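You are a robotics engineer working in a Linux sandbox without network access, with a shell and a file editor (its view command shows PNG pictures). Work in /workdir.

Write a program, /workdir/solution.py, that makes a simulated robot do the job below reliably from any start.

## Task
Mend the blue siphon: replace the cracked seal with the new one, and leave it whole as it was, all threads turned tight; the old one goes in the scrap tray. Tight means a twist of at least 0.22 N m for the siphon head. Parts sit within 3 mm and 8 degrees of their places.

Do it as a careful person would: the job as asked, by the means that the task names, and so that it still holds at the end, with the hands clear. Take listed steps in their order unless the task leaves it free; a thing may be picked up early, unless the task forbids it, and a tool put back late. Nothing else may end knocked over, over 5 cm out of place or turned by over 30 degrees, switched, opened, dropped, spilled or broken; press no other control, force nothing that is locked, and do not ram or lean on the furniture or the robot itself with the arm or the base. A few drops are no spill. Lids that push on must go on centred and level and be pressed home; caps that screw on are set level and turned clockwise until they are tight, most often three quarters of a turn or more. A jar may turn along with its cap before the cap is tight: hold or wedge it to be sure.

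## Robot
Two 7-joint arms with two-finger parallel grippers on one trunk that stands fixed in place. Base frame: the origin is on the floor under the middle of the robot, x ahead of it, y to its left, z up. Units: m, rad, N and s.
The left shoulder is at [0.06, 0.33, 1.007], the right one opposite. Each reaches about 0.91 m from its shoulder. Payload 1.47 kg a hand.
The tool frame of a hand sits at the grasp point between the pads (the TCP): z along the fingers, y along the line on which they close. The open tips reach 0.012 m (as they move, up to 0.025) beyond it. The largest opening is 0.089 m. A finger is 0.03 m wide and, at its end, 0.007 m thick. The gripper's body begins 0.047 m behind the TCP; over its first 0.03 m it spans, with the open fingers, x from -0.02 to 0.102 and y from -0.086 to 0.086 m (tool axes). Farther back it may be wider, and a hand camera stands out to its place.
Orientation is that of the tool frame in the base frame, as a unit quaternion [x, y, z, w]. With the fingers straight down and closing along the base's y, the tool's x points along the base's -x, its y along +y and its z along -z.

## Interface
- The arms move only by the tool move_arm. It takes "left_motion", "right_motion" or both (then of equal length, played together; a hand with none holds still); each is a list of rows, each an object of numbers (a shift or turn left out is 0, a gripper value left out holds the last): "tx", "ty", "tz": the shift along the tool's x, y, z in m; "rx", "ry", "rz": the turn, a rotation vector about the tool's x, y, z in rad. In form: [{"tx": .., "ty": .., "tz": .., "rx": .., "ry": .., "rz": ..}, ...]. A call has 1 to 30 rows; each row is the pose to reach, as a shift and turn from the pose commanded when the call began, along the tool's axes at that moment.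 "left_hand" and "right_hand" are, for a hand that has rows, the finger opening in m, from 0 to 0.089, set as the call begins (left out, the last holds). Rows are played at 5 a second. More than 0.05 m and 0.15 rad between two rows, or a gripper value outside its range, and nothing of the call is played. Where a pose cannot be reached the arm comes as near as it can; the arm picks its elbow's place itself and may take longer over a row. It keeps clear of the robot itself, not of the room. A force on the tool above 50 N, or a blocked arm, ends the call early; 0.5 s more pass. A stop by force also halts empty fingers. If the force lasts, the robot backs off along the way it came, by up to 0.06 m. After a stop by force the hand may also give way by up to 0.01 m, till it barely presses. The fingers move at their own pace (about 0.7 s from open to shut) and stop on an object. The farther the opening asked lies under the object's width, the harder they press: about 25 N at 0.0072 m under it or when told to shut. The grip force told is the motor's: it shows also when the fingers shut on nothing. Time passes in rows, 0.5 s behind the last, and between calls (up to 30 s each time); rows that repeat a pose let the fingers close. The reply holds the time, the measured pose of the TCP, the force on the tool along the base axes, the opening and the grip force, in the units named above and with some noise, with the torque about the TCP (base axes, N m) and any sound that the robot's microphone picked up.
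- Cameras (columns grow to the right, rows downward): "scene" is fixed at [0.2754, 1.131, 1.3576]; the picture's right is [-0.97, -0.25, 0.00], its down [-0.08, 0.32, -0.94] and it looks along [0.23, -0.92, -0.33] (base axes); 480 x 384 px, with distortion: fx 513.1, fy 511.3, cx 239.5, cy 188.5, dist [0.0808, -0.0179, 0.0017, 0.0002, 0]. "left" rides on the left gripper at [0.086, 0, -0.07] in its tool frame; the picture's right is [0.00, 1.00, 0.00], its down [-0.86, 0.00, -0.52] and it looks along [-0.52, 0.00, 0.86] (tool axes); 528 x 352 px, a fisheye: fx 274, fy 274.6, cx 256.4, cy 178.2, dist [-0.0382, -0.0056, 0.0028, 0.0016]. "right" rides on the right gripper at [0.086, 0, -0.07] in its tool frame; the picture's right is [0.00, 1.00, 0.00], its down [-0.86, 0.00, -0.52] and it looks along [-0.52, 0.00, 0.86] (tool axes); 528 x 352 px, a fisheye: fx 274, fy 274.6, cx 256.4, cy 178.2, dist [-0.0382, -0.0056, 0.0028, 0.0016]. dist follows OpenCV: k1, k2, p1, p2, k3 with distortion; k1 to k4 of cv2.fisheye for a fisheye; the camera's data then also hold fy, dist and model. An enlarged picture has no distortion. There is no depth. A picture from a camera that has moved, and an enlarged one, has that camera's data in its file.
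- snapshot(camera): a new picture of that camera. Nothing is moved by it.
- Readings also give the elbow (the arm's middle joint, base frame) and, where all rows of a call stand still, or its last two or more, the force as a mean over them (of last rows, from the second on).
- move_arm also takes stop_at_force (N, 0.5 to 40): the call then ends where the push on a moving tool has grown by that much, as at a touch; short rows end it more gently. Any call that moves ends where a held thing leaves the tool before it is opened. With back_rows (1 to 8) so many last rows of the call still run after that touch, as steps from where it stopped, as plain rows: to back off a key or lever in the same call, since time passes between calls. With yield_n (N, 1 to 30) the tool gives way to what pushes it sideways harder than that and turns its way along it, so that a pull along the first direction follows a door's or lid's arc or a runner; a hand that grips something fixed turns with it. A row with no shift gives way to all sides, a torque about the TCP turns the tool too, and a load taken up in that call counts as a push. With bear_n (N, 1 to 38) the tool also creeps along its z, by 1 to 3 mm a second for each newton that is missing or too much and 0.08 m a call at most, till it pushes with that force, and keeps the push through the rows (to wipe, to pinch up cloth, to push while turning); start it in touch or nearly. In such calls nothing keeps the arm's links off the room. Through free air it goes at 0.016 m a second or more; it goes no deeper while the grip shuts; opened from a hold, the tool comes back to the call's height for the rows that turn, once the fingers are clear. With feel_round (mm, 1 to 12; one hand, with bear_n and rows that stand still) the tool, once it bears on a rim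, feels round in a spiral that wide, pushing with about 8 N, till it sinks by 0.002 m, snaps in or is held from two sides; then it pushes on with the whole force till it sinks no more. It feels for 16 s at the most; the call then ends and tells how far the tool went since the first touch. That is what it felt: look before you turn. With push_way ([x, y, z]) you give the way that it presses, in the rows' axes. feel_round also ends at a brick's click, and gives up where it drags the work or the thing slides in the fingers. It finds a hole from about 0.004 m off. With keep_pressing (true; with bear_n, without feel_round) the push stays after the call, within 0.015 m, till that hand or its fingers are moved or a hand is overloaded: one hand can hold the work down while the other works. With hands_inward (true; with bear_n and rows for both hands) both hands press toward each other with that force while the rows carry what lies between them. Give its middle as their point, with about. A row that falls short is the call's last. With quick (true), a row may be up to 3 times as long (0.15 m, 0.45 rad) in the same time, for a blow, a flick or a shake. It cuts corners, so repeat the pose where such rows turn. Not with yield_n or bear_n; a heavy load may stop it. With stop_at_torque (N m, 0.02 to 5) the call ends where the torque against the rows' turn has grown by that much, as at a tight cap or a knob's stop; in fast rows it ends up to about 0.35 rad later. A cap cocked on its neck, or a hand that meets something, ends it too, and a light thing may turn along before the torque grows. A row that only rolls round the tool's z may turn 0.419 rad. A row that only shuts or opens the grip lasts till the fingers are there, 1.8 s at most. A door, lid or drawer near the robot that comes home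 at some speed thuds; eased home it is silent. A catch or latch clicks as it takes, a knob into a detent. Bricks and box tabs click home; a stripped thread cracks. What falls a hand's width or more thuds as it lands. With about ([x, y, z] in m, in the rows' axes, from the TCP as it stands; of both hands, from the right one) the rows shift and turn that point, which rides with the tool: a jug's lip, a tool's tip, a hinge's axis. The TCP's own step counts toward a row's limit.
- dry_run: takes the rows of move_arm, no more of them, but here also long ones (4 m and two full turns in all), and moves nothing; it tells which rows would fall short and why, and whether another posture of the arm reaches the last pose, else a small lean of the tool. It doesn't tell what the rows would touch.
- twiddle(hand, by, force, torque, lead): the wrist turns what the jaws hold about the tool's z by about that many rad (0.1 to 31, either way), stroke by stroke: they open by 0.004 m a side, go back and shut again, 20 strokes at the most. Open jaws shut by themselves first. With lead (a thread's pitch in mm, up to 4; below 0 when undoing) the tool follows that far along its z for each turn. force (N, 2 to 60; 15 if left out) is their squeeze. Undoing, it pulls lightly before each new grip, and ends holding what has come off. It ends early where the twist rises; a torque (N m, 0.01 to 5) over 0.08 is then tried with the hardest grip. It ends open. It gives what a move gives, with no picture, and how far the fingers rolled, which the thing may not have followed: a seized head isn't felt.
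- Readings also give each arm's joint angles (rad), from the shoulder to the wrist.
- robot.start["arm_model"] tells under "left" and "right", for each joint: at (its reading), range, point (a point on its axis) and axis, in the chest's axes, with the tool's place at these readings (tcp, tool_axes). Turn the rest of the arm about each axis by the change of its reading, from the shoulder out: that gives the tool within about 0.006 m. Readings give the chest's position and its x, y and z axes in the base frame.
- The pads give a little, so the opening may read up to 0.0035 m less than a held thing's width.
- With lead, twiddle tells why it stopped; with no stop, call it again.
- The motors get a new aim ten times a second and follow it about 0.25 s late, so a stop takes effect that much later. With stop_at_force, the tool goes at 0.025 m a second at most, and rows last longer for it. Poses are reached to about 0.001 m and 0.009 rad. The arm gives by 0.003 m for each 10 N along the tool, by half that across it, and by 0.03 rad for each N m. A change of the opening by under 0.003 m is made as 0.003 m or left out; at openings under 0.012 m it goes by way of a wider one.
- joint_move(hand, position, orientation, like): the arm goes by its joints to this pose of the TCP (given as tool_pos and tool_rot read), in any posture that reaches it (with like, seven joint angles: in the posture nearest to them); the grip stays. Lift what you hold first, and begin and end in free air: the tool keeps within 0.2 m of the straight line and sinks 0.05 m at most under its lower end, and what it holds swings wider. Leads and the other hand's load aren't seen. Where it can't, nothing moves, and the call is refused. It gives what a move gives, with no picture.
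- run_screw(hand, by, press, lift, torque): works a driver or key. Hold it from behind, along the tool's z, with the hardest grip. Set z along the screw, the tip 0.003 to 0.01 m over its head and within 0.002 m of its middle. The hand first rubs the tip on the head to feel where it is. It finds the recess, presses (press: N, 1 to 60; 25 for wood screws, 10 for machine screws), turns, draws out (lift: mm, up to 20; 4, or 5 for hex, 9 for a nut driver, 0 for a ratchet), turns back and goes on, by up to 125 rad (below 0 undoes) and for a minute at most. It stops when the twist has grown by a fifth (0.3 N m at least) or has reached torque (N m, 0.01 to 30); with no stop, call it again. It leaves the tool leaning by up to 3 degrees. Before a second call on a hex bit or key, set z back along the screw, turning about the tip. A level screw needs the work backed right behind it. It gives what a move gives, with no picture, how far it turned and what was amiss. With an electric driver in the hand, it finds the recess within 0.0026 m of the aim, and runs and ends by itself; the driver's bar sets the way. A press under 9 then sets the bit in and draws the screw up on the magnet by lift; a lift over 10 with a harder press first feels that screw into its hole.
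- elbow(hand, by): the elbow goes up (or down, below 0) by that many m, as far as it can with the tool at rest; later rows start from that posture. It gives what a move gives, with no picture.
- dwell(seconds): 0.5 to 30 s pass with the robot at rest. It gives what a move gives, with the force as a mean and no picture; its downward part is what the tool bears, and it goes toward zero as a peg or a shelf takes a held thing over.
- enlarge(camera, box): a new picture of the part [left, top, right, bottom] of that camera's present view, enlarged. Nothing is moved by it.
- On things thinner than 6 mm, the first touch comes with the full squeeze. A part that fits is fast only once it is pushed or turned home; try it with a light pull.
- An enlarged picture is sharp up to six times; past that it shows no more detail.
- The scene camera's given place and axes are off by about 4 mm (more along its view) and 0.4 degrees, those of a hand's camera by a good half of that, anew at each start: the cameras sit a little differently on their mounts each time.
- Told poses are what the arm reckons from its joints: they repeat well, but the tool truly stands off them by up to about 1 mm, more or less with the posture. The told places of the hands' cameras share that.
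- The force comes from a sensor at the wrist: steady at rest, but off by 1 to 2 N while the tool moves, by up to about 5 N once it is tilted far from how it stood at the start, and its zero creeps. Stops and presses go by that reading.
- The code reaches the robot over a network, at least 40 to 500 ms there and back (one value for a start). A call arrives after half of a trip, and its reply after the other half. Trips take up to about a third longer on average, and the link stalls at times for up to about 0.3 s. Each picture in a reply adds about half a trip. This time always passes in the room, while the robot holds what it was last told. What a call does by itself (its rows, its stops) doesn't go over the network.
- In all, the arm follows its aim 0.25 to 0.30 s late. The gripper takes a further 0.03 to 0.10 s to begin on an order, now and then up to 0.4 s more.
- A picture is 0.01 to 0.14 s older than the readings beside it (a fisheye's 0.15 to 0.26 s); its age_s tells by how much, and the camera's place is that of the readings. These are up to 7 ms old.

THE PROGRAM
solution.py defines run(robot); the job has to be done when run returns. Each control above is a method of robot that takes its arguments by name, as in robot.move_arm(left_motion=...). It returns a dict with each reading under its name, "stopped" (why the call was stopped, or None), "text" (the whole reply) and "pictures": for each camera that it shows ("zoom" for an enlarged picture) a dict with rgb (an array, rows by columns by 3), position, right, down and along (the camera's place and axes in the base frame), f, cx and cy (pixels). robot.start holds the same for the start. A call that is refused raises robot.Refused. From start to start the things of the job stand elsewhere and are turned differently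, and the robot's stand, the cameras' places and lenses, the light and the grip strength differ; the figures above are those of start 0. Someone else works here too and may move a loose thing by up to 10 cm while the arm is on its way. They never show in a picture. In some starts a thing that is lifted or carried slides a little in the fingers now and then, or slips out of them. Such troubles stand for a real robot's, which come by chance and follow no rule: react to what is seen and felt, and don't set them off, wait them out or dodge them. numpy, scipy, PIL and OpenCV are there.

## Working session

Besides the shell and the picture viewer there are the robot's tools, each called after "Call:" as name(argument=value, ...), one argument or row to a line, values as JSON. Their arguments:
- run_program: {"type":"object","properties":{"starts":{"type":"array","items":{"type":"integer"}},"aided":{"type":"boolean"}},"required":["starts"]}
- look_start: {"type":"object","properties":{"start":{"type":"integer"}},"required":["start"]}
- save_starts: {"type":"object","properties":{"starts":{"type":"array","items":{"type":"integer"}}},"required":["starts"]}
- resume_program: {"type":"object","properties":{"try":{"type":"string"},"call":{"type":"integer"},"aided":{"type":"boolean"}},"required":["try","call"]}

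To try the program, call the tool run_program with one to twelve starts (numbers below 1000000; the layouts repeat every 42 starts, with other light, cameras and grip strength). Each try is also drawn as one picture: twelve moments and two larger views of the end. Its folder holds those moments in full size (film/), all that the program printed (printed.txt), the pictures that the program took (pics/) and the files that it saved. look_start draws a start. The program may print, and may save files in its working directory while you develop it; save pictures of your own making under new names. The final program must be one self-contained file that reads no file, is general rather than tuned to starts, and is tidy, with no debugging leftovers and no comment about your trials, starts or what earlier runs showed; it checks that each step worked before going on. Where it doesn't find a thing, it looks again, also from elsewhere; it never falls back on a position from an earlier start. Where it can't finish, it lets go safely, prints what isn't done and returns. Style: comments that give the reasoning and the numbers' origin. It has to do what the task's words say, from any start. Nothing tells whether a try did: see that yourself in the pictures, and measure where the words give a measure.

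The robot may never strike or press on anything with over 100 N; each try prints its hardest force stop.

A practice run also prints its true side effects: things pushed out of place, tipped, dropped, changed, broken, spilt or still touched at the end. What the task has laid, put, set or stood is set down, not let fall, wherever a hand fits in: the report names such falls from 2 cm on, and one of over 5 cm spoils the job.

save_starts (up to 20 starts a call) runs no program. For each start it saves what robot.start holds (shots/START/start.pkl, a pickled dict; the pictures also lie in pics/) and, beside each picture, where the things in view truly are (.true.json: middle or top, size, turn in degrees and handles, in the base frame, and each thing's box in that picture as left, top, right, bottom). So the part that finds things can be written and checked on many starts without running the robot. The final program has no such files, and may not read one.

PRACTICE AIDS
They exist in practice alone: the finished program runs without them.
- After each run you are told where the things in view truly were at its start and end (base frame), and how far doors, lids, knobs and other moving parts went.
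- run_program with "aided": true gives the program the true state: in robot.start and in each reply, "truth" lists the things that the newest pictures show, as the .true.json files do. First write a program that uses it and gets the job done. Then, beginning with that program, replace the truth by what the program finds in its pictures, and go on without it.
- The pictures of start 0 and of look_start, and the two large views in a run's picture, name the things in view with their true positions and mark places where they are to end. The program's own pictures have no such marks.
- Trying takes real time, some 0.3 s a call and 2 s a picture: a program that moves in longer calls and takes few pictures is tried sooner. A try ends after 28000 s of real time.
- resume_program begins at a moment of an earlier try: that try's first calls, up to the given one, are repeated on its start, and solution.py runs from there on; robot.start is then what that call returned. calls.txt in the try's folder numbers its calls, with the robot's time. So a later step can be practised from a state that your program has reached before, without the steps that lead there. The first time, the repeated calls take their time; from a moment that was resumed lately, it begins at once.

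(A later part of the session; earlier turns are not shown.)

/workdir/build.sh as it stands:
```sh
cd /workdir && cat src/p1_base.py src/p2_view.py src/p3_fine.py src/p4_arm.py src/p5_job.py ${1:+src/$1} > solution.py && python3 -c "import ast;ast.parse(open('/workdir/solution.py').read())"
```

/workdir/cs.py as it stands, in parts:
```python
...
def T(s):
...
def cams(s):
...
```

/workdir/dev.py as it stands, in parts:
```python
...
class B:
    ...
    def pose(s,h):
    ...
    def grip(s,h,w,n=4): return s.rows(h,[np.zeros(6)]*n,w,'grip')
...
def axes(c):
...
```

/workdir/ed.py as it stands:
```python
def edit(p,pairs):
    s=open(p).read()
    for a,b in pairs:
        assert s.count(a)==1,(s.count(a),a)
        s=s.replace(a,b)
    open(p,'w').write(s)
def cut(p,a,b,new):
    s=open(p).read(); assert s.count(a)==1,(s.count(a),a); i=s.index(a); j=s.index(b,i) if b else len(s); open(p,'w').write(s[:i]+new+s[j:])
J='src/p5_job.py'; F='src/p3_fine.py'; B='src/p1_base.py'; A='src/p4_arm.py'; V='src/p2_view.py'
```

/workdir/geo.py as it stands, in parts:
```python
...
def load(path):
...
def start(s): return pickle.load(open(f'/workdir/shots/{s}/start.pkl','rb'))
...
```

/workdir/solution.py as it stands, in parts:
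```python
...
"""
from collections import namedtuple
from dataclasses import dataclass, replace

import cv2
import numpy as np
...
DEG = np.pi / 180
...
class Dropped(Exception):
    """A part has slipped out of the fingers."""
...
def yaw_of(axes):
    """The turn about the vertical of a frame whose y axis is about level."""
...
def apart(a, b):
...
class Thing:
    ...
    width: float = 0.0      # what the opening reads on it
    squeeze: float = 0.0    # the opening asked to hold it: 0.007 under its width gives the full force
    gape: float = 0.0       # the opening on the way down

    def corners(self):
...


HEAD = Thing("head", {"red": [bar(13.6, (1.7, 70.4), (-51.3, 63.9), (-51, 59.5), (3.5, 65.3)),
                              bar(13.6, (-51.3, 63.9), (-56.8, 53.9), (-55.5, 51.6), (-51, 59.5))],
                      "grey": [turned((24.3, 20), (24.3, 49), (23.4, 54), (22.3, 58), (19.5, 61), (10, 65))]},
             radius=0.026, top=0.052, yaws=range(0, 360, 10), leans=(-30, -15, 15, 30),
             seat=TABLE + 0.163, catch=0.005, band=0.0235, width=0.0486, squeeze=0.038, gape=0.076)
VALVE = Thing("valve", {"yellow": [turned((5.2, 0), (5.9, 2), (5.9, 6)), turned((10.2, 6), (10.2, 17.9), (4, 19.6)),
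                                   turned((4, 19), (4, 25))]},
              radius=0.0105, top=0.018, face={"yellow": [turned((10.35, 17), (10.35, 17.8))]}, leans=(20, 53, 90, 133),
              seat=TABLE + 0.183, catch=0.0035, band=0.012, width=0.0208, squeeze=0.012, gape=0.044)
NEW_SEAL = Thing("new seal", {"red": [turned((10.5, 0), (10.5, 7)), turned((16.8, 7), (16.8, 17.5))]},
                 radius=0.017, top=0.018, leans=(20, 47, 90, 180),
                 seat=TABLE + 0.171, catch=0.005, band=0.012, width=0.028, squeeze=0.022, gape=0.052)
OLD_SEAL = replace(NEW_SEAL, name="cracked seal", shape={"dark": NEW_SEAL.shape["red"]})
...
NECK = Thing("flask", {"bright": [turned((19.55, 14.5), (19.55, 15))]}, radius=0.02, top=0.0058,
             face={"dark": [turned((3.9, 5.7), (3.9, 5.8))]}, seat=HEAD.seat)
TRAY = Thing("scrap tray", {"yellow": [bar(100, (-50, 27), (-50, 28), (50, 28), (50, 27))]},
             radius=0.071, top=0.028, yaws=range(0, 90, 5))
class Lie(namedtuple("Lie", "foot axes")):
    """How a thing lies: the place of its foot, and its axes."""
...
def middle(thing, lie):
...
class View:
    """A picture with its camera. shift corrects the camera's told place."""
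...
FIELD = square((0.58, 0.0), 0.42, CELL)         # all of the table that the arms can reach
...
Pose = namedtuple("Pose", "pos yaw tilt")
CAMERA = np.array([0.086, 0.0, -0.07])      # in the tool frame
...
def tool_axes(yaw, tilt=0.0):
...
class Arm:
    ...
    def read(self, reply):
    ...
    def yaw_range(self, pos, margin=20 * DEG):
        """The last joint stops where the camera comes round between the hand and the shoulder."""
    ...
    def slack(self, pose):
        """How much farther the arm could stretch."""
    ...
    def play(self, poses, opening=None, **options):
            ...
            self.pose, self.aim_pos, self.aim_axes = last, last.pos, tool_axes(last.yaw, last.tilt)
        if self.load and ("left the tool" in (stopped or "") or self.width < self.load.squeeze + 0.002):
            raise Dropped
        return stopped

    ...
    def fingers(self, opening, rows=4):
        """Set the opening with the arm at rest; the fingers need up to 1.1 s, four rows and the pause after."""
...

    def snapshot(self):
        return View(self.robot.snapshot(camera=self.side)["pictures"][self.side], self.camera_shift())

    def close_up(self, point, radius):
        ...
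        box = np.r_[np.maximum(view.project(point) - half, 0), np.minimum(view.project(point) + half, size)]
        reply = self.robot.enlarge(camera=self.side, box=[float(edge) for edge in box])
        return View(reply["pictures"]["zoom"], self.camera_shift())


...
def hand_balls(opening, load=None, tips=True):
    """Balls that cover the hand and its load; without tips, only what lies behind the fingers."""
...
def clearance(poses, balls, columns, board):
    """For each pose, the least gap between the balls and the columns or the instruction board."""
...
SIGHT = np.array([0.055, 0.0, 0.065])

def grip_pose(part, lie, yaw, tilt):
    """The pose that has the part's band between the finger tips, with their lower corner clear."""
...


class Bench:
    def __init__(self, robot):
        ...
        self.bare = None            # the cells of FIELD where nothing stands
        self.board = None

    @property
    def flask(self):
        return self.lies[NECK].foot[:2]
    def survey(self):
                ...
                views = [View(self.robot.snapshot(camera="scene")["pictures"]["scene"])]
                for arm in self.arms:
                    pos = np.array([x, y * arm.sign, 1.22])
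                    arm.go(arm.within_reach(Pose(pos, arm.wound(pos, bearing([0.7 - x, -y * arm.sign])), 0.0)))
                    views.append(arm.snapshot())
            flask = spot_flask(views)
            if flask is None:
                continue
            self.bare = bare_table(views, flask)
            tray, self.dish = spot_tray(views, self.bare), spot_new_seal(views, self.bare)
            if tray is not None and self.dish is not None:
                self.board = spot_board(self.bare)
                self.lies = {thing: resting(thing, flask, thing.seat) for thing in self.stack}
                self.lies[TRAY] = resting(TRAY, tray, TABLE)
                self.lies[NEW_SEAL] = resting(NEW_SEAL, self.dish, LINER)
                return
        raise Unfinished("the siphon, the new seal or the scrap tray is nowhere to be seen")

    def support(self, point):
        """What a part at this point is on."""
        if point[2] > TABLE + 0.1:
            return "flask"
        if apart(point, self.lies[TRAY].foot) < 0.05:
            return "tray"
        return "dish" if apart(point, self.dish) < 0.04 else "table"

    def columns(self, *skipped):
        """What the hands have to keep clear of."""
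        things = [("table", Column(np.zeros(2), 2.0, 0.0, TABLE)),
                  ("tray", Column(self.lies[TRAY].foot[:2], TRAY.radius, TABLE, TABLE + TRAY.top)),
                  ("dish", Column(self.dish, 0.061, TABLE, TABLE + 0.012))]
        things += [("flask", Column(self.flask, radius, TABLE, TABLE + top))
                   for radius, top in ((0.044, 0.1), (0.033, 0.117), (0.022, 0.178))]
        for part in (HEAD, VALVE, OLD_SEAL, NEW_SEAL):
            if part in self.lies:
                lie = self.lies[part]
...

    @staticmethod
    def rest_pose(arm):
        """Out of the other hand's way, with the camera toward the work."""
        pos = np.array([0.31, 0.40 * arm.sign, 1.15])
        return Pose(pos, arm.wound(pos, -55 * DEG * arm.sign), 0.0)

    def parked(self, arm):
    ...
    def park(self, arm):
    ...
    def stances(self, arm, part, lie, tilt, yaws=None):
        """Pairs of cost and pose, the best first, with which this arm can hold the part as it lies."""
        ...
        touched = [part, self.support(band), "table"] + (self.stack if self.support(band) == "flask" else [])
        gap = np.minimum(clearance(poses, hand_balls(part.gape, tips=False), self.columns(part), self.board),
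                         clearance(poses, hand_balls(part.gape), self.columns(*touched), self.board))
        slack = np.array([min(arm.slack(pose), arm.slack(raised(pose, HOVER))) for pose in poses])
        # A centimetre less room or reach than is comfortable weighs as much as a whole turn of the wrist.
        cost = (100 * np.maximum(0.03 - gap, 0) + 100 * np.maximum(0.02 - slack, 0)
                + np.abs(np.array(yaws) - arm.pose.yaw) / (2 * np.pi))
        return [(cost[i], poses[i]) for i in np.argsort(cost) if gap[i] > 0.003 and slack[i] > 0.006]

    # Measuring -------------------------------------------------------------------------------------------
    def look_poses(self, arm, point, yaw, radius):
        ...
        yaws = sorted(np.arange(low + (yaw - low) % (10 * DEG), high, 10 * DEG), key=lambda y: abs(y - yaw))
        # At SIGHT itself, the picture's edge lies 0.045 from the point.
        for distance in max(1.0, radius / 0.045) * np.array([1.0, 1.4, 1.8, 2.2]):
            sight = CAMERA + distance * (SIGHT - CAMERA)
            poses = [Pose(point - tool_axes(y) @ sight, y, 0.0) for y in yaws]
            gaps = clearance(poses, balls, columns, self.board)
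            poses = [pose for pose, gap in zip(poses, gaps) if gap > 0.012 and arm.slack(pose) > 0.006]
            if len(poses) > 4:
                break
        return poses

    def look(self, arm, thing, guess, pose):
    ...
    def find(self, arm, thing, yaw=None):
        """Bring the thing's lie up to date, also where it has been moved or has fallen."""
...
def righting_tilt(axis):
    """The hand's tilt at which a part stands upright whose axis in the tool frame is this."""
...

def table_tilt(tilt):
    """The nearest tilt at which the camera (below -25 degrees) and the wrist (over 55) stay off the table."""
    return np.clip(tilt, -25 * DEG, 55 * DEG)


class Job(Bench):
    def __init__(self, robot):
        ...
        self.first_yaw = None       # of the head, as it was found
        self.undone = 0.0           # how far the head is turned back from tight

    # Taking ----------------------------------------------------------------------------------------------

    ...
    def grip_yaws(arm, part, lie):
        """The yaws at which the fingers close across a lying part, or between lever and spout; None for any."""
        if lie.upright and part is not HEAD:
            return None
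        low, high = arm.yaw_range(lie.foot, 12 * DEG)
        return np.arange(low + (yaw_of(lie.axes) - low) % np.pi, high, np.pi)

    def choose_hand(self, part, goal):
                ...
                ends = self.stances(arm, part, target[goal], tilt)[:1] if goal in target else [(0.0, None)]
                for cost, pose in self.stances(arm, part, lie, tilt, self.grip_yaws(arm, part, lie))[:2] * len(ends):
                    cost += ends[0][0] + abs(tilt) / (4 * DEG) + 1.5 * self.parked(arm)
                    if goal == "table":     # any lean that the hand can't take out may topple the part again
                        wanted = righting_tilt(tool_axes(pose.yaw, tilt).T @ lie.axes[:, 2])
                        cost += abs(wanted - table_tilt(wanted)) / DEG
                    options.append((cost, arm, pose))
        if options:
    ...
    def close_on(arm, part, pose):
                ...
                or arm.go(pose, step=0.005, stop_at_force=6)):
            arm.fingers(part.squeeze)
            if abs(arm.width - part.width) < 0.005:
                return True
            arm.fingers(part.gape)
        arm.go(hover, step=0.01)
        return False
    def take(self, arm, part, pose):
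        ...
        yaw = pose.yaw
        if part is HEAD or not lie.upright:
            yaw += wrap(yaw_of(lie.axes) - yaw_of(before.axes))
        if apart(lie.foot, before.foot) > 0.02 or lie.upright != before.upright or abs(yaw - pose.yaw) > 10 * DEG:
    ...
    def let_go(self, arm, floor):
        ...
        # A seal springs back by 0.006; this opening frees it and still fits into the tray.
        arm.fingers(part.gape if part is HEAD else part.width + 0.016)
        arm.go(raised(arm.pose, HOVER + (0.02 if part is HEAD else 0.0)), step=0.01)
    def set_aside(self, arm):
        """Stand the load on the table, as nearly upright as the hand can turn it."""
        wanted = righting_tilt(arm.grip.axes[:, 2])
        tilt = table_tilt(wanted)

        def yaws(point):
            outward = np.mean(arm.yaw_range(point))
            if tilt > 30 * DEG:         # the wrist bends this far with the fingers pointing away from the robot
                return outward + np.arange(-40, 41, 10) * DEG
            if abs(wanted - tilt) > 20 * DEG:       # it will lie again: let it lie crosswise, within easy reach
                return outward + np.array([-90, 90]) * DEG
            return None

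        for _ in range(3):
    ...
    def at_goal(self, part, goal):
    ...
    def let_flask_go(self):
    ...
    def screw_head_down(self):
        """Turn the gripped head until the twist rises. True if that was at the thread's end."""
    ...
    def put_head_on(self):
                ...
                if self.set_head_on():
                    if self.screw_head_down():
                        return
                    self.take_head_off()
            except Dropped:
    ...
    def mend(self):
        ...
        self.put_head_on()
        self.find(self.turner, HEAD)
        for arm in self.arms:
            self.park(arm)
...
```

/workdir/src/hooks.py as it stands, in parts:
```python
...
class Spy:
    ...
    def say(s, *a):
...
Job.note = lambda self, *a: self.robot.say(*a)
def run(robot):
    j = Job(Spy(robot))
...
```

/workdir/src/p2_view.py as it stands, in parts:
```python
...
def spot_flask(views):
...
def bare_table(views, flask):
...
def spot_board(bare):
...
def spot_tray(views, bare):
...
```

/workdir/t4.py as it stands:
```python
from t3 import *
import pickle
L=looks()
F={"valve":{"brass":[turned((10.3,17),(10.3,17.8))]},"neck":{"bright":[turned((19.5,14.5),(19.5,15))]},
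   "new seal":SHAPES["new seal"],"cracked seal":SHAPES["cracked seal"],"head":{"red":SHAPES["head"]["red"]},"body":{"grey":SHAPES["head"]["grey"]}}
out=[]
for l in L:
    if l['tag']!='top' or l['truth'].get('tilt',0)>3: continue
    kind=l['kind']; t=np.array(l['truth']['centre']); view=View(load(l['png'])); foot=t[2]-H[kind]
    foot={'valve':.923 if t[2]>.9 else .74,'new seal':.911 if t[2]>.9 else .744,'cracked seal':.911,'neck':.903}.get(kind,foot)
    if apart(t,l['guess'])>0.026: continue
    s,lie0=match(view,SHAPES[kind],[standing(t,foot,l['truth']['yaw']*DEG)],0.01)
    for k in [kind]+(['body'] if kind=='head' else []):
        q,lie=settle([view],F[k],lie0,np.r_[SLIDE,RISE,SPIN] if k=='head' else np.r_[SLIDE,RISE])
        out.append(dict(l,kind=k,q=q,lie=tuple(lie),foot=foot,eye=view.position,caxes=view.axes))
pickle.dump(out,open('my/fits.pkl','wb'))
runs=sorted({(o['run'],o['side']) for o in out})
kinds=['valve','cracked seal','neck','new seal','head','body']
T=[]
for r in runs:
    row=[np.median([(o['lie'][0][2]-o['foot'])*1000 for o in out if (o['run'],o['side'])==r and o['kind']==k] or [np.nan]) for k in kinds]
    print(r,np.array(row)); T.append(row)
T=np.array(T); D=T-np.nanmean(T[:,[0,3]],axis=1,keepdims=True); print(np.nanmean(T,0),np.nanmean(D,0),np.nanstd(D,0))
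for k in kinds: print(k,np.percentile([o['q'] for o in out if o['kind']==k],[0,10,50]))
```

View /workdir/runs/027_start36/film.png

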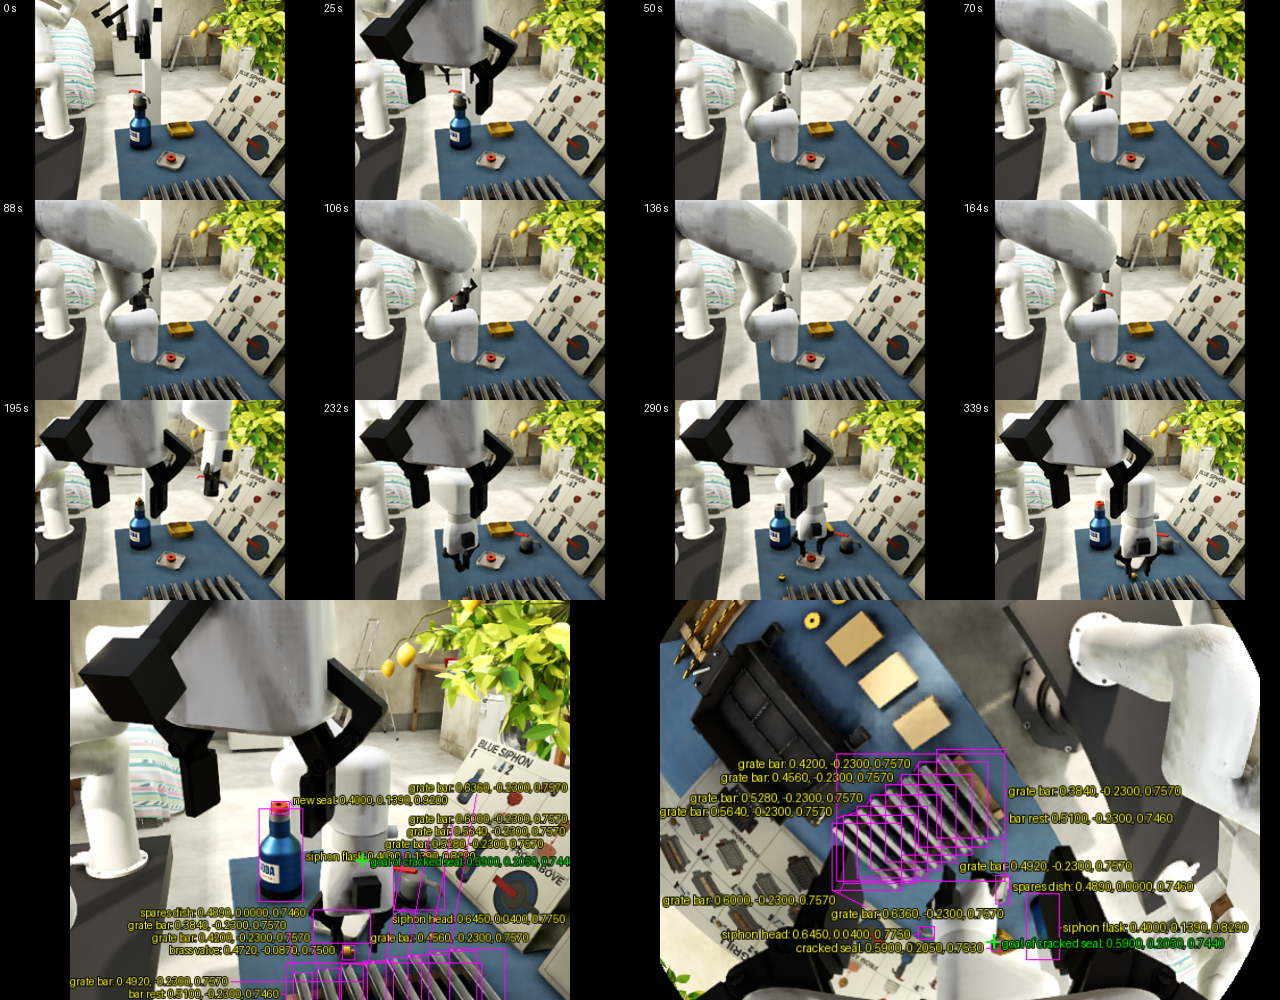

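```bash
cd /workdir; cp -r src old/src_v2a; cat > e9.py <<'EOF'
from ed import *
edit(B,[
("from collections import namedtuple\n","from collections import namedtuple\nfrom contextlib import suppress\n"),
("from dataclasses import dataclass, replace\n","from dataclasses import dataclass, replace\nfrom itertools import product\n"),
("    squeeze: float = 0.0    # the opening asked to hold it: 0.007 under its width gives the full force\n",
 "    squeeze: float = 0.0    # the opening asked to hold it is this much less: 0.007 gives the full force\n"),
("width=0.0486, squeeze=0.038,","width=0.0486, squeeze=0.0106,"),
("width=0.0208, squeeze=0.012,","width=0.0208, squeeze=0.0088,"),
("width=0.028, squeeze=0.022,","width=0.028, squeeze=0.006,"),
])
edit(A,[
("self.width < self.load.squeeze + 0.002","self.width < self.opening + 0.002"),
("""    def snapshot(self):
        return View(""","""    def steady(self):
        \"\"\"A picture is up to 0.26 s older than its readings, and the arm creeps on for about a second.\"\"\"
        self.read(self.robot.dwell(seconds=0.8))

    def snapshot(self):
        self.steady()
        return View("""),
("""        reply = self.robot.enlarge(""","""        self.steady()
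        reply = self.robot.enlarge("""),
])
edit(J,[
("""def grip_pose(part, lie, yaw, tilt):""",'''def has_heading(part, lie):
    """Whether the part, as it lies, has to be gripped at certain yaws only."""
    return part is HEAD or abs(lie.axes[2, 2]) < np.cos(8 * DEG)


def endwise(axis):
    """Whether the fingers close along a part whose axis in the tool frame is this."""
    return abs(axis[1]) > 0.7


def grip_pose(part, lie, yaw, tilt):'''),
("""        gap = np.minimum(clearance(poses, hand_balls(part.gape, tips=False), self.columns(part), self.board),
                         clearance(poses, hand_balls(part.gape), self.columns(*touched), self.board))
""","""        body = clearance(poses, hand_balls(part.gape, tips=False), self.columns(part), self.board)
        # The tips may come closer than the body: they go down by feel, and the columns round off square things.
        tips = clearance(poses, hand_balls(part.gape), self.columns(*touched), self.board)
"""),
("""        cost = (100 * np.maximum(0.03 - gap, 0) + 100 * np.maximum(0.02 - slack, 0)
                + np.abs(np.array(yaws) - arm.pose.yaw) / (2 * np.pi))
        return [(cost[i], poses[i]) for i in np.argsort(cost) if gap[i] > 0.003 and slack[i] > 0.006]
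""","""        cost = (100 * np.maximum(0.03 - np.minimum(body, tips), 0) + 100 * np.maximum(0.02 - slack, 0)
                + np.abs(np.array(yaws) - arm.pose.yaw) / (2 * np.pi))
        # A grip that has failed here before comes after all others.
        for xy, yaw in self.failed_grips:
            cost += 100 * (apart(xy, band) < 0.01) * (np.abs(np.sin(np.array(yaws) - yaw)) < 0.3)
        return [(cost[i], poses[i]) for i in np.argsort(cost) if body[i] > 0.003 and slack[i] > 0.006]
"""),
("""        self.board = None

    @property""","""        self.board = None
        self.failed_grips = []      # place and yaw of each

    @property"""),
("""        # At SIGHT itself, the picture's edge lies 0.045 from the point.
        for distance in max(1.0, radius / 0.045) * np.array([1.0, 1.4, 1.8, 2.2]):
            sight = CAMERA + distance * (SIGHT - CAMERA)
            poses = [Pose(point - tool_axes(y) @ sight, y, 0.0) for y in yaws]
            gaps = clearance(poses, balls, columns, self.board)
            poses = [pose for pose, gap in zip(poses, gaps) if gap > 0.012 and arm.slack(pose) > 0.006]
            if len(poses) > 4:
                break
        return poses
""","""        best = []
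        # A tilted hand reaches farther. At SIGHT itself, the picture's edge lies 0.045 from the point.
        for tilt, distance in product((0, 13, 26, 39), (1.0, 1.4, 1.8, 2.2)):
            sight = CAMERA + distance * max(1.0, radius / 0.045) * (SIGHT - CAMERA)
            poses = [Pose(point - tool_axes(y, tilt * DEG) @ sight, y, tilt * DEG) for y in yaws]
            gaps = clearance(poses, balls, columns, self.board)
            poses = [pose for pose, gap in zip(poses, gaps) if gap > 0.012 and arm.slack(pose) > 0.006]
            best = max(best, poses, key=len)
            if len(best) > 4:
                break
        return best
"""),
('''        """The yaws at which the fingers close across a lying part, or between lever and spout; None for any."""
        if lie.upright and part is not HEAD:
            return None
        low, high = arm.yaw_range(lie.foot, 12 * DEG)
        return np.arange(low + (yaw_of(lie.axes) - low) % np.pi, high, np.pi)
''','''        """The yaws at which the fingers close between lever and spout, or square to a lying part; None for any."""
        if not has_heading(part, lie):
            return None
        low, high = arm.yaw_range(lie.foot, 12 * DEG)
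        step = np.pi if part is HEAD or abs(lie.axes[2, 2]) > 0.3 else np.pi / 2
        return np.arange(low + (yaw_of(lie.axes) - low) % step, high, step)
'''),
("""                for cost, pose in self.stances(arm, part, lie, tilt, self.grip_yaws(arm, part, lie))[:2] * len(ends):
                    cost += ends[0][0] + abs(tilt) / (4 * DEG) + 1.5 * self.parked(arm)
                    if goal == "table":     # any lean that the hand can't take out may topple the part again
                        wanted = righting_tilt(tool_axes(pose.yaw, tilt).T @ lie.axes[:, 2])
                        cost += abs(wanted - table_tilt(wanted)) / DEG
""","""                for cost, pose in self.stances(arm, part, lie, tilt, self.grip_yaws(arm, part, lie))[:4] * len(ends):
                    cost += ends[0][0] + abs(tilt) / (4 * DEG) + 1.5 * self.parked(arm)
                    axis = tool_axes(pose.yaw, tilt).T @ lie.axes[:, 2]
                    if endwise(axis):       # this only gets it away from something that it has rolled against
                        cost += 60
                    elif goal == "table":   # any lean that the hand can't take out may topple the part again
                        cost += min(abs(righting_tilt(axis) - table_tilt(axis)) / (2 * DEG), 45)
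"""),
('''def table_tilt(tilt):
    """The nearest tilt at which the camera (below -25 degrees) and the wrist (over 55) stay off the table."""
    return np.clip(tilt, -25 * DEG, 55 * DEG)
''','''def table_tilt(axis):
    """The nearest to that at which the camera (below -25 degrees) and the wrist (over 55) stay off the table."""
    return 0.0 if endwise(axis) else np.clip(righting_tilt(axis), -25 * DEG, 55 * DEG)
'''),
('''    @staticmethod
    def close_on(arm, part, pose):
        """From above, go down round the part and grip it. Where that fails, go back up."""
        hover = arm.pose
''','''    def close_on(self, arm, part, pose):
        """From above, go down round the part and grip it. Where that fails, go back up."""
        hover, lie = arm.pose, self.lies[part]
        width = part.corners()[:, 2].max() if endwise(arm.axes.T @ lie.axes[:, 2]) else part.width
'''),
("""            arm.fingers(part.squeeze)
            if abs(arm.width - part.width) < 0.005:
                return True
            arm.fingers(part.gape)
""","""            arm.fingers(width - part.squeeze)
            if -0.004 < arm.width - width < 0.005:
                return True
            arm.fingers(part.gape)
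        self.failed_grips.append((middle(part, lie), pose.yaw))
"""),
("""        if part is HEAD or not lie.upright:
            yaw +=""","""        if has_heading(part, lie):
            yaw +="""),
("""        arm.fingers(part.gape if part is HEAD else part.width + 0.016)""","""        arm.fingers(part.gape if part is HEAD else arm.width + 0.016)"""),
("""        wanted = righting_tilt(arm.grip.axes[:, 2])
        tilt = table_tilt(wanted)

        def yaws(point):
            outward = np.mean(arm.yaw_range(point))
            if tilt > 30 * DEG:         # the wrist bends this far with the fingers pointing away from the robot
                return outward + np.arange(-40, 41, 10) * DEG
            if abs(wanted - tilt) > 20 * DEG:       # it will lie again: let it lie crosswise, within easy reach
                return outward + np.array([-90, 90]) * DEG
            return None
""","""        axis = arm.grip.axes[:, 2]
        tilt = table_tilt(axis)

        def yaws(point):
            inward = np.mean(arm.yaw_range(point))
            # The wrist bends by over 30 degrees with the fingers pointing away from the robot. What will lie
            # again is laid crosswise, where the hand can tilt either way.
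            if tilt > 30 * DEG or endwise(axis):
                return inward + np.arange(-40, 41, 10) * DEG
            if abs(righting_tilt(axis) - tilt) > 20 * DEG:
                return inward + np.array([-90, 90]) * DEG
            return None
"""),
("""        self.undone = 0.0           # how far the head is turned back from tight
""","""        self.undone = 0.0           # how far the head is turned back from tight
        self.tight = False          # the head is back on, and tight
"""),
("""                    if self.screw_head_down():
                        return
""","""                    self.tight = self.screw_head_down()
                    if self.tight:
                        return
"""),
])
cut(J,"        self.find(self.turner, HEAD)\n        for arm in self.arms:",None,'''        for arm in self.arms:
            self.park(arm)

    def give_up(self):
        """Set down what is in the hands, let the flask go and draw back, each as far as that still works."""
        troubles = Unfinished, Dropped, self.robot.Refused
        with suppress(*troubles):
            self.let_flask_go()
        for arm in self.arms:
            with suppress(*troubles):
                if arm.load:
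                    self.set_aside(arm)
                arm.fingers(HEAD.gape)
                if self.lies:
                    self.park(arm)

    def undone_steps(self):
        steps = {"the cracked seal into the scrap tray": OLD_SEAL in self.lies and self.at_goal(OLD_SEAL, "tray"),
                 "the new seal into the flask": NEW_SEAL in self.stack,
                 "the valve into the new seal": NEW_SEAL in self.stack and VALVE in self.stack,
                 "the head back on, tight": self.tight}
        return [step for step, done in steps.items() if not done]


def run(robot):
    job = Job(robot)
    try:
        job.mend()
    except (Unfinished, Dropped, robot.Refused) as trouble:
        print(f"Stopped: {trouble}.")
        job.give_up()
    left = job.undone_steps()
    print("Not done: " + "; ".join(left) + "." if left else "The siphon is mended.")
''')
edit(A,[("            raise Dropped\n","            raise Dropped(f\"the {self.load.name} has slipped out of the fingers\")\n")])
EOF
python3 e9.py
cat > e10.py <<'EOF'
from ed import *
cut('src/hooks.py',"def run(robot):",None,'''import pickle
THINGS = {t.name: t for t in (HEAD, VALVE, NEW_SEAL, OLD_SEAL, NECK, TRAY)}
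def dump(j):
    st = dict(lies={t.name: tuple(l) for t, l in j.lies.items()}, stack=[t.name for t in j.stack], bare=np.packbits(j.bare), turner=j.turner.side,
              plain={k: getattr(j, k) for k in ("dish", "board", "first_yaw", "undone", "failed_grips")},
              arms=[dict(pose=tuple(a.pose), plain={k: getattr(a, k) for k in ("aim_pos", "aim_axes", "opening", "camera_error")}) for a in j.arms])
    pickle.dump(st, open("state_%d.pkl" % j.robot.n, "wb"))
_choose = Job.choose_hand
def choose(self, part, goal):
    dump(self); return _choose(self, part, goal)
Job.choose_hand = choose
_sho = Job.set_head_on
def sho(self):
    dump(self); return _sho(self)
Job.set_head_on = sho
def restore(robot, st):
    robot.start.setdefault("pictures", {})
    for c in ("left", "right"): robot.start["pictures"].update(robot.snapshot(camera=c)["pictures"])
    robot.start.update({k: v for k, v in robot.dwell(seconds=0.5).items() if k != "pictures"})
    j = Job(Spy(robot))
    j.lies = {THINGS[n]: Lie(*l) for n, l in st["lies"].items()}; j.stack = [THINGS[n] for n in st["stack"]]
    j.bare = np.unpackbits(st["bare"])[:FIELD.shape[0] * FIELD.shape[1]].reshape(FIELD.shape[:2]) > 0
    j.__dict__.update(st["plain"])
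    for a, s in zip(j.arms, st["arms"]): a.pose = Pose(*s["pose"]); a.__dict__.update(s["plain"])
    j.turner, j.holder = j.arms if st["turner"] == "left" else j.arms[::-1]
    return j
_mend = Job.mend
def mend(self):
    try: _mend(self)
    except Exception:
        self.robot.say(traceback.format_exc()); raise
    finally: self.robot.say("calls", self.robot.n)
Job.mend = mend
_run = run
def run(robot):
    _run(Spy(robot))
''')
EOF
python3 e10.py; sh build.sh hooks.py; python3 -c "import solution"; python3 -m pyflakes solution.py 2>/dev/null | head; cat t1.py | head -40
```

```text
exec(open('src/p1_base.py').read()+open('src/p2_view.py').read())
from cs import T,cams
from mont import mont
import time
ims=[]
for s in range(42):
    t=T(s);V=[View(c) for c in cams(s).values()];t0=time.time()
    f=spot_flask(V);tf=t['siphon flask']['centre']
    bare=bare_table(V,f if f is not None else np.array(tf[:2]))
    tr=spot_tray(V,bare);se=spot_new_seal(V,bare)
    e=lambda a,b: None if a is None else round(apart(a,b)*1000)
    print(s,e(f,tf),e(tr,t['scrap']['top']),e(se,t['new seal']['centre']),end=' | ')
    ims.append(cv2.cvtColor(bare[::-1,::-1].astype(np.uint8)*255,cv2.COLOR_GRAY2BGR))
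print(time.time()-t0)
mont(ims,9,'my/m.png',0.8,list(range(42)))
```

Call:
save_starts(
  starts=[900042,900043,900044,900045,900046,900047,900048,900049,900050,900051,900052,900053,900054,900055,900056,900057,900058,900059,900060,900061],
)

```text
shots/900042: start.pkl, pics/000_scene.true.json, pics/000_right.true.json, pics/000_left.true.json
shots/900043: start.pkl, pics/000_scene.true.json, pics/000_right.true.json, pics/000_left.true.json
shots/900044: start.pkl, pics/000_scene.true.json, pics/000_right.true.json, pics/000_left.true.json
shots/900045: start.pkl, pics/000_scene.true.json, pics/000_right.true.json, pics/000_left.true.json
shots/900046: start.pkl, pics/000_scene.true.json, pics/000_right.true.json, pics/000_left.true.json
shots/900047: start.pkl, pics/000_scene.true.json, pics/000_right.true.json, pics/000_left.true.json
shots/900048: start.pkl, pics/000_scene.true.json, pics/000_right.true.json, pics/000_left.true.json
shots/900049: start.pkl, pics/000_scene.true.json, pics/000_right.true.json, pics/000_left.true.json
shots/900050: start.pkl, pics/000_scene.true.json, pics/000_right.true.json, pics/000_left.true.json
shots/900051: start.pkl, pics/000_scene.true.json, pics/000_right.true.json, pics/000_left.true.json
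shots/900052: start.pkl, pics/000_scene.true.json, pics/000_right.true.json, pics/000_left.true.json
shots/900053: start.pkl, pics/000_scene.true.json, pics/000_right.true.json, pics/000_left.true.json
shots/900054: start.pkl, pics/000_scene.true.json, pics/000_right.true.json, pics/000_left.true.json
shots/900055: start.pkl, pics/000_scene.true.json, pics/000_right.true.json, pics/000_left.true.json
shots/900056: start.pkl, pics/000_scene.true.json, pics/000_right.true.json, pics/000_left.true.json
shots/900057: start.pkl, pics/000_scene.true.json, pics/000_right.true.json, pics/000_left.true.json
shots/900058: start.pkl, pics/000_scene.true.json, pics/000_right.true.json, pics/000_left.true.json
shots/900059: start.pkl, pics/000_scene.true.json, pics/000_right.true.json, pics/000_left.true.json
shots/900060: start.pkl, pics/000_scene.true.json, pics/000_right.true.json, pics/000_left.true.json
shots/900061: start.pkl, pics/000_scene.true.json, pics/000_right.true.json, pics/000_left.true.json
```

Call:
save_starts(
  starts=[900062,900063,900064,900065,900066,900067,900068,900069,900070,900071,900072,900073,900074,900075,900076,900077,900078,900079,900080,900081],
)

```text
shots/900062: start.pkl, pics/000_scene.true.json, pics/000_right.true.json, pics/000_left.true.json
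shots/900063: start.pkl, pics/000_scene.true.json, pics/000_right.true.json, pics/000_left.true.json
shots/900064: start.pkl, pics/000_scene.true.json, pics/000_right.true.json, pics/000_left.true.json
shots/900065: start.pkl, pics/000_scene.true.json, pics/000_right.true.json, pics/000_left.true.json
shots/900066: start.pkl, pics/000_scene.true.json, pics/000_right.true.json, pics/000_left.true.json
shots/900067: start.pkl, pics/000_scene.true.json, pics/000_right.true.json, pics/000_left.true.json
shots/900068: start.pkl, pics/000_scene.true.json, pics/000_right.true.json, pics/000_left.true.json
shots/900069: start.pkl, pics/000_scene.true.json, pics/000_right.true.json, pics/000_left.true.json
shots/900070: start.pkl, pics/000_scene.true.json, pics/000_right.true.json, pics/000_left.true.json
shots/900071: start.pkl, pics/000_scene.true.json, pics/000_right.true.json, pics/000_left.true.json
shots/900072: start.pkl, pics/000_scene.true.json, pics/000_right.true.json, pics/000_left.true.json
shots/900073: start.pkl, pics/000_scene.true.json, pics/000_right.true.json, pics/000_left.true.json
shots/900074: start.pkl, pics/000_scene.true.json, pics/000_right.true.json, pics/000_left.true.json
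shots/900075: start.pkl, pics/000_scene.true.json, pics/000_right.true.json, pics/000_left.true.json
shots/900076: start.pkl, pics/000_scene.true.json, pics/000_right.true.json, pics/000_left.true.json
shots/900077: start.pkl, pics/000_scene.true.json, pics/000_right.true.json, pics/000_left.true.json
shots/900078: start.pkl, pics/000_scene.true.json, pics/000_right.true.json, pics/000_left.true.json
shots/900079: start.pkl, pics/000_scene.true.json, pics/000_right.true.json, pics/000_left.true.json
shots/900080: start.pkl, pics/000_scene.true.json, pics/000_right.true.json, pics/000_left.true.json
shots/900081: start.pkl, pics/000_scene.true.json, pics/000_right.true.json, pics/000_left.true.json
```

Call:
save_starts(
  starts=[900082,900083,900084,900085,900086,900087,900088,900089,900090,900091,900092,900093,900094,900095,900096,900097,900098,900099,900100,900101],
)

```text
shots/900082: start.pkl, pics/000_scene.true.json, pics/000_right.true.json, pics/000_left.true.json
shots/900083: start.pkl, pics/000_scene.true.json, pics/000_right.true.json, pics/000_left.true.json
shots/900084: start.pkl, pics/000_scene.true.json, pics/000_right.true.json, pics/000_left.true.json
shots/900085: start.pkl, pics/000_scene.true.json, pics/000_right.true.json, pics/000_left.true.json
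shots/900086: start.pkl, pics/000_scene.true.json, pics/000_right.true.json, pics/000_left.true.json
shots/900087: start.pkl, pics/000_scene.true.json, pics/000_right.true.json, pics/000_left.true.json
shots/900088: start.pkl, pics/000_scene.true.json, pics/000_right.true.json, pics/000_left.true.json
shots/900089: start.pkl, pics/000_scene.true.json, pics/000_right.true.json, pics/000_left.true.json
shots/900090: start.pkl, pics/000_scene.true.json, pics/000_right.true.json, pics/000_left.true.json
shots/900091: start.pkl, pics/000_scene.true.json, pics/000_right.true.json, pics/000_left.true.json
shots/900092: start.pkl, pics/000_scene.true.json, pics/000_right.true.json, pics/000_left.true.json
shots/900093: start.pkl, pics/000_scene.true.json, pics/000_right.true.json, pics/000_left.true.json
shots/900094: start.pkl, pics/000_scene.true.json, pics/000_right.true.json, pics/000_left.true.json
shots/900095: start.pkl, pics/000_scene.true.json, pics/000_right.true.json, pics/000_left.true.json
shots/900096: start.pkl, pics/000_scene.true.json, pics/000_right.true.json, pics/000_left.true.json
shots/900097: start.pkl, pics/000_scene.true.json, pics/000_right.true.json, pics/000_left.true.json
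shots/900098: start.pkl, pics/000_scene.true.json, pics/000_right.true.json, pics/000_left.true.json
shots/900099: start.pkl, pics/000_scene.true.json, pics/000_right.true.json, pics/000_left.true.json
shots/900100: start.pkl, pics/000_scene.true.json, pics/000_right.true.json, pics/000_left.true.json
shots/900101: start.pkl, pics/000_scene.true.json, pics/000_right.true.json, pics/000_left.true.json
```

Call:
save_starts(
  starts=[900102,900103,900104,900105,900106,900107,900108,900109,900110,900111,900112,900113,900114,900115,900116,900117,900118,900119,900120,900121],
)

```text
shots/900102: start.pkl, pics/000_scene.true.json, pics/000_right.true.json, pics/000_left.true.json
shots/900103: start.pkl, pics/000_scene.true.json, pics/000_right.true.json, pics/000_left.true.json
shots/900104: start.pkl, pics/000_scene.true.json, pics/000_right.true.json, pics/000_left.true.json
shots/900105: start.pkl, pics/000_scene.true.json, pics/000_right.true.json, pics/000_left.true.json
shots/900106: start.pkl, pics/000_scene.true.json, pics/000_right.true.json, pics/000_left.true.json
shots/900107: start.pkl, pics/000_scene.true.json, pics/000_right.true.json, pics/000_left.true.json
shots/900108: start.pkl, pics/000_scene.true.json, pics/000_right.true.json, pics/000_left.true.json
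shots/900109: start.pkl, pics/000_scene.true.json, pics/000_right.true.json, pics/000_left.true.json
shots/900110: start.pkl, pics/000_scene.true.json, pics/000_right.true.json, pics/000_left.true.json
shots/900111: start.pkl, pics/000_scene.true.json, pics/000_right.true.json, pics/000_left.true.json
shots/900112: start.pkl, pics/000_scene.true.json, pics/000_right.true.json, pics/000_left.true.json
shots/900113: start.pkl, pics/000_scene.true.json, pics/000_right.true.json, pics/000_left.true.json
shots/900114: start.pkl, pics/000_scene.true.json, pics/000_right.true.json, pics/000_left.true.json
shots/900115: start.pkl, pics/000_scene.true.json, pics/000_right.true.json, pics/000_left.true.json
shots/900116: start.pkl, pics/000_scene.true.json, pics/000_right.true.json, pics/000_left.true.json
shots/900117: start.pkl, pics/000_scene.true.json, pics/000_right.true.json, pics/000_left.true.json
shots/900118: start.pkl, pics/000_scene.true.json, pics/000_right.true.json, pics/000_left.true.json
shots/900119: start.pkl, pics/000_scene.true.json, pics/000_right.true.json, pics/000_left.true.json
shots/900120: start.pkl, pics/000_scene.true.json, pics/000_right.true.json, pics/000_left.true.json
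shots/900121: start.pkl, pics/000_scene.true.json, pics/000_right.true.json, pics/000_left.true.json
```

```bash
cd /workdir; cat cs.py; cat > t16.py <<'EOF'
exec(open('src/p1_base.py').read()+open('src/p2_view.py').read())
from cs import T,cams
import sys,os
S=sorted(int(s) for s in os.listdir('shots') if s.isdigit() and int(s)>=int(sys.argv[1]))
for s in S:
    t=T(s);V=[View(c) for c in cams(s).values()]
    f=spot_flask(V);tf=t['siphon flask']['centre']
    bare=bare_table(V,f if f is not None else np.array(tf[:2]))
    tr=spot_tray(V,bare);se=spot_new_seal(V,bare)
    e=lambda a,b: None if a is None else round(apart(a,b)*1000)
    r=(e(f,tf),e(tr,t['scrap']['top']),e(se,t['new seal']['centre']))
    bad=any(x is None or x>12 for x in r)
    print(('**' if bad else '')+str(s%1000),*r,'b%.2f'%spot_board(bare),end=' | ')
EOF
python3 t16.py 900000
```

```text
from geo import *
import json,collections
def T(s):
    d={}
    for k in ('left','right','scene'):
        for t in json.load(open(f'/workdir/shots/{s}/pics/000_{k}.true.json'))['things']: d[t['name']]=t
    return d
def cams(s):
    st=start(s);out={}
    for k in ('left','right','scene'):
        c=st['pictures'][k]
        for q in ('position','right','down','along'): c[q]=np.array(c[q])
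        out[k]=c
    return out
if __name__=='__main__':
  S=collections.defaultdict(list)
  for s in range(42):
    t=T(s);f=np.array(t['siphon flask']['centre']);se=np.array(t['new seal']['centre']);tr=np.array(t['scrap']['top'])
    for k,c in cams(s).items():
        hsv=cv2.cvtColor(c['rgb'].astype(np.float32)/255,cv2.COLOR_RGB2HSV)
        def at(P):
            p=project(c,np.array(P)).round().astype(int)
            ok=(p[:,0]>=0)&(p[:,1]>=0)&(p[:,0]<hsv.shape[1])&(p[:,1]<hsv.shape[0])
            return hsv[p[ok,1],p[ok,0]]
        g=np.array([(a,b) for a in np.linspace(-1,1,7) for b in np.linspace(-1,1,7)])
        kk='scene' if k=='scene' else 'hand'
        for name,P in dict(flask=np.c_[f[:2]+g*.012,np.full(49,.86)],neck=np.c_[f[:2]+g*.008,np.full(49,.885)],head=np.c_[f[:2]+g*.008,np.full(49,.94)],seal=np.c_[se[:2]+g*.012,np.full(49,.76)],tray=np.c_[tr[:2]+g*.025,np.full(49,.75)],table=np.c_[(f[:2]+se[:2])/2+g*.07,np.full(49,.74)]).items():
            v=at(P)
            if len(v)>20:
                if name=='seal': v[:,0]=(v[:,0]+180)%360-180
                S[name,kk].append(np.median(v,0))
  for k,v in sorted(S.items()):
    v=np.array(v);print(k,len(v),*[np.percentile(v[:,i],[3,15,50,85,97]).round(2) for i in range(3)])
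42 4 5 6 b0.81 | 43 7 8 3 b0.88 | 44 8 4 6 b0.86 | 45 9 9 2 b0.76 | 46 0 4 3 b0.88 | 47 3 10 4 b0.86 | 48 5 6 2 b0.82 | 49 5 5 2 b0.90 | 50 5 6 6 b0.80 | 51 2 4 3 b0.85 | 52 4 1 4 b0.85 | **53 7 14 3 b0.85 | 54 4 2 1 b0.74 | 55 6 0 1 b0.93 | 56 4 3 6 b0.73 | 57 8 4 4 b0.88 | 58 2 1 7 b0.82 | 59 8 2 1 b0.81 | 60 8 7 4 b0.81 | 61 6 4 2 b0.72 | 62 6 5 3 b0.82 | 63 1 5 6 b0.82 | 64 6 5 4 b0.72 | 65 4 4 6 b0.86 | 66 6 12 2 b0.84 | 67 2 2 5 b0.74 | 68 2 6 1 b0.87 | 69 4 5 4 b0.71 | 70 2 4 7 b0.75 | 71 7 4 3 b0.88 | 72 4 10 2 b0.77 | 73 4 9 2 b0.81 | 74 6 4 2 b0.83 | 75 2 8 1 b0.74 | 76 2 5 7 b0.74 | 77 2 4 6 b0.86 | **78 17 4 6 b0.79 | 79 7 7 6 b0.81 | 80 0 3 5 b0.76 | 81 7 10 4 b0.91 | 82 4 2 2 b0.80 | 83 3 8 1 b0.79 | 84 11 6 0 b0.82 | 85 11 5 1 b0.88 | 86 9 4 1 b0.88 | 87 4 3 6 b0.75 | **88 13 8 3 b0.88 | 89 3 9 2 b0.86 | 90 2 6 2 b0.78 | 91 1 9 2 b0.90 | 92 1 6 7 b0.80 | 93 4 2 4 b0.85 | 94 4 8 3 b0.86 | 95 9 5 3 b0.86 | 96 6 6 5 b0.74 | 97 2 6 1 b0.94 | **98 4 14 2 b0.74 | 99 5 3 4 b0.86 | 100 8 5 3 b0.84 | 101 8 2 1 b0.80 | 102 5 4 4 b0.83 | 103 10 8 7 b0.72 | 104 9 4 1 b0.83 | **105 3 5 14 b0.85 | 106 7 5 1 b0.78 | 107 3 4 3 b0.85 | 108 1 5 2 b0.82 | 109 4 2 6 b0.74 | 110 2 6 5 b0.86 | **111 0 14 2 b0.72 | 112 2 7 5 b0.75 | 113 7 5 6 b0.88 | 114 6 1 7 b0.78 | 115 2 1 2 b0.79 | 116 8 5 2 b0.83 | **117 14 8 1 b0.75 | 118 2 1 3 b0.74 | 119 11 5 5 b0.86 | **120 13 2 4 b0.79 | 121 2 7 4 b0.81 | 
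```

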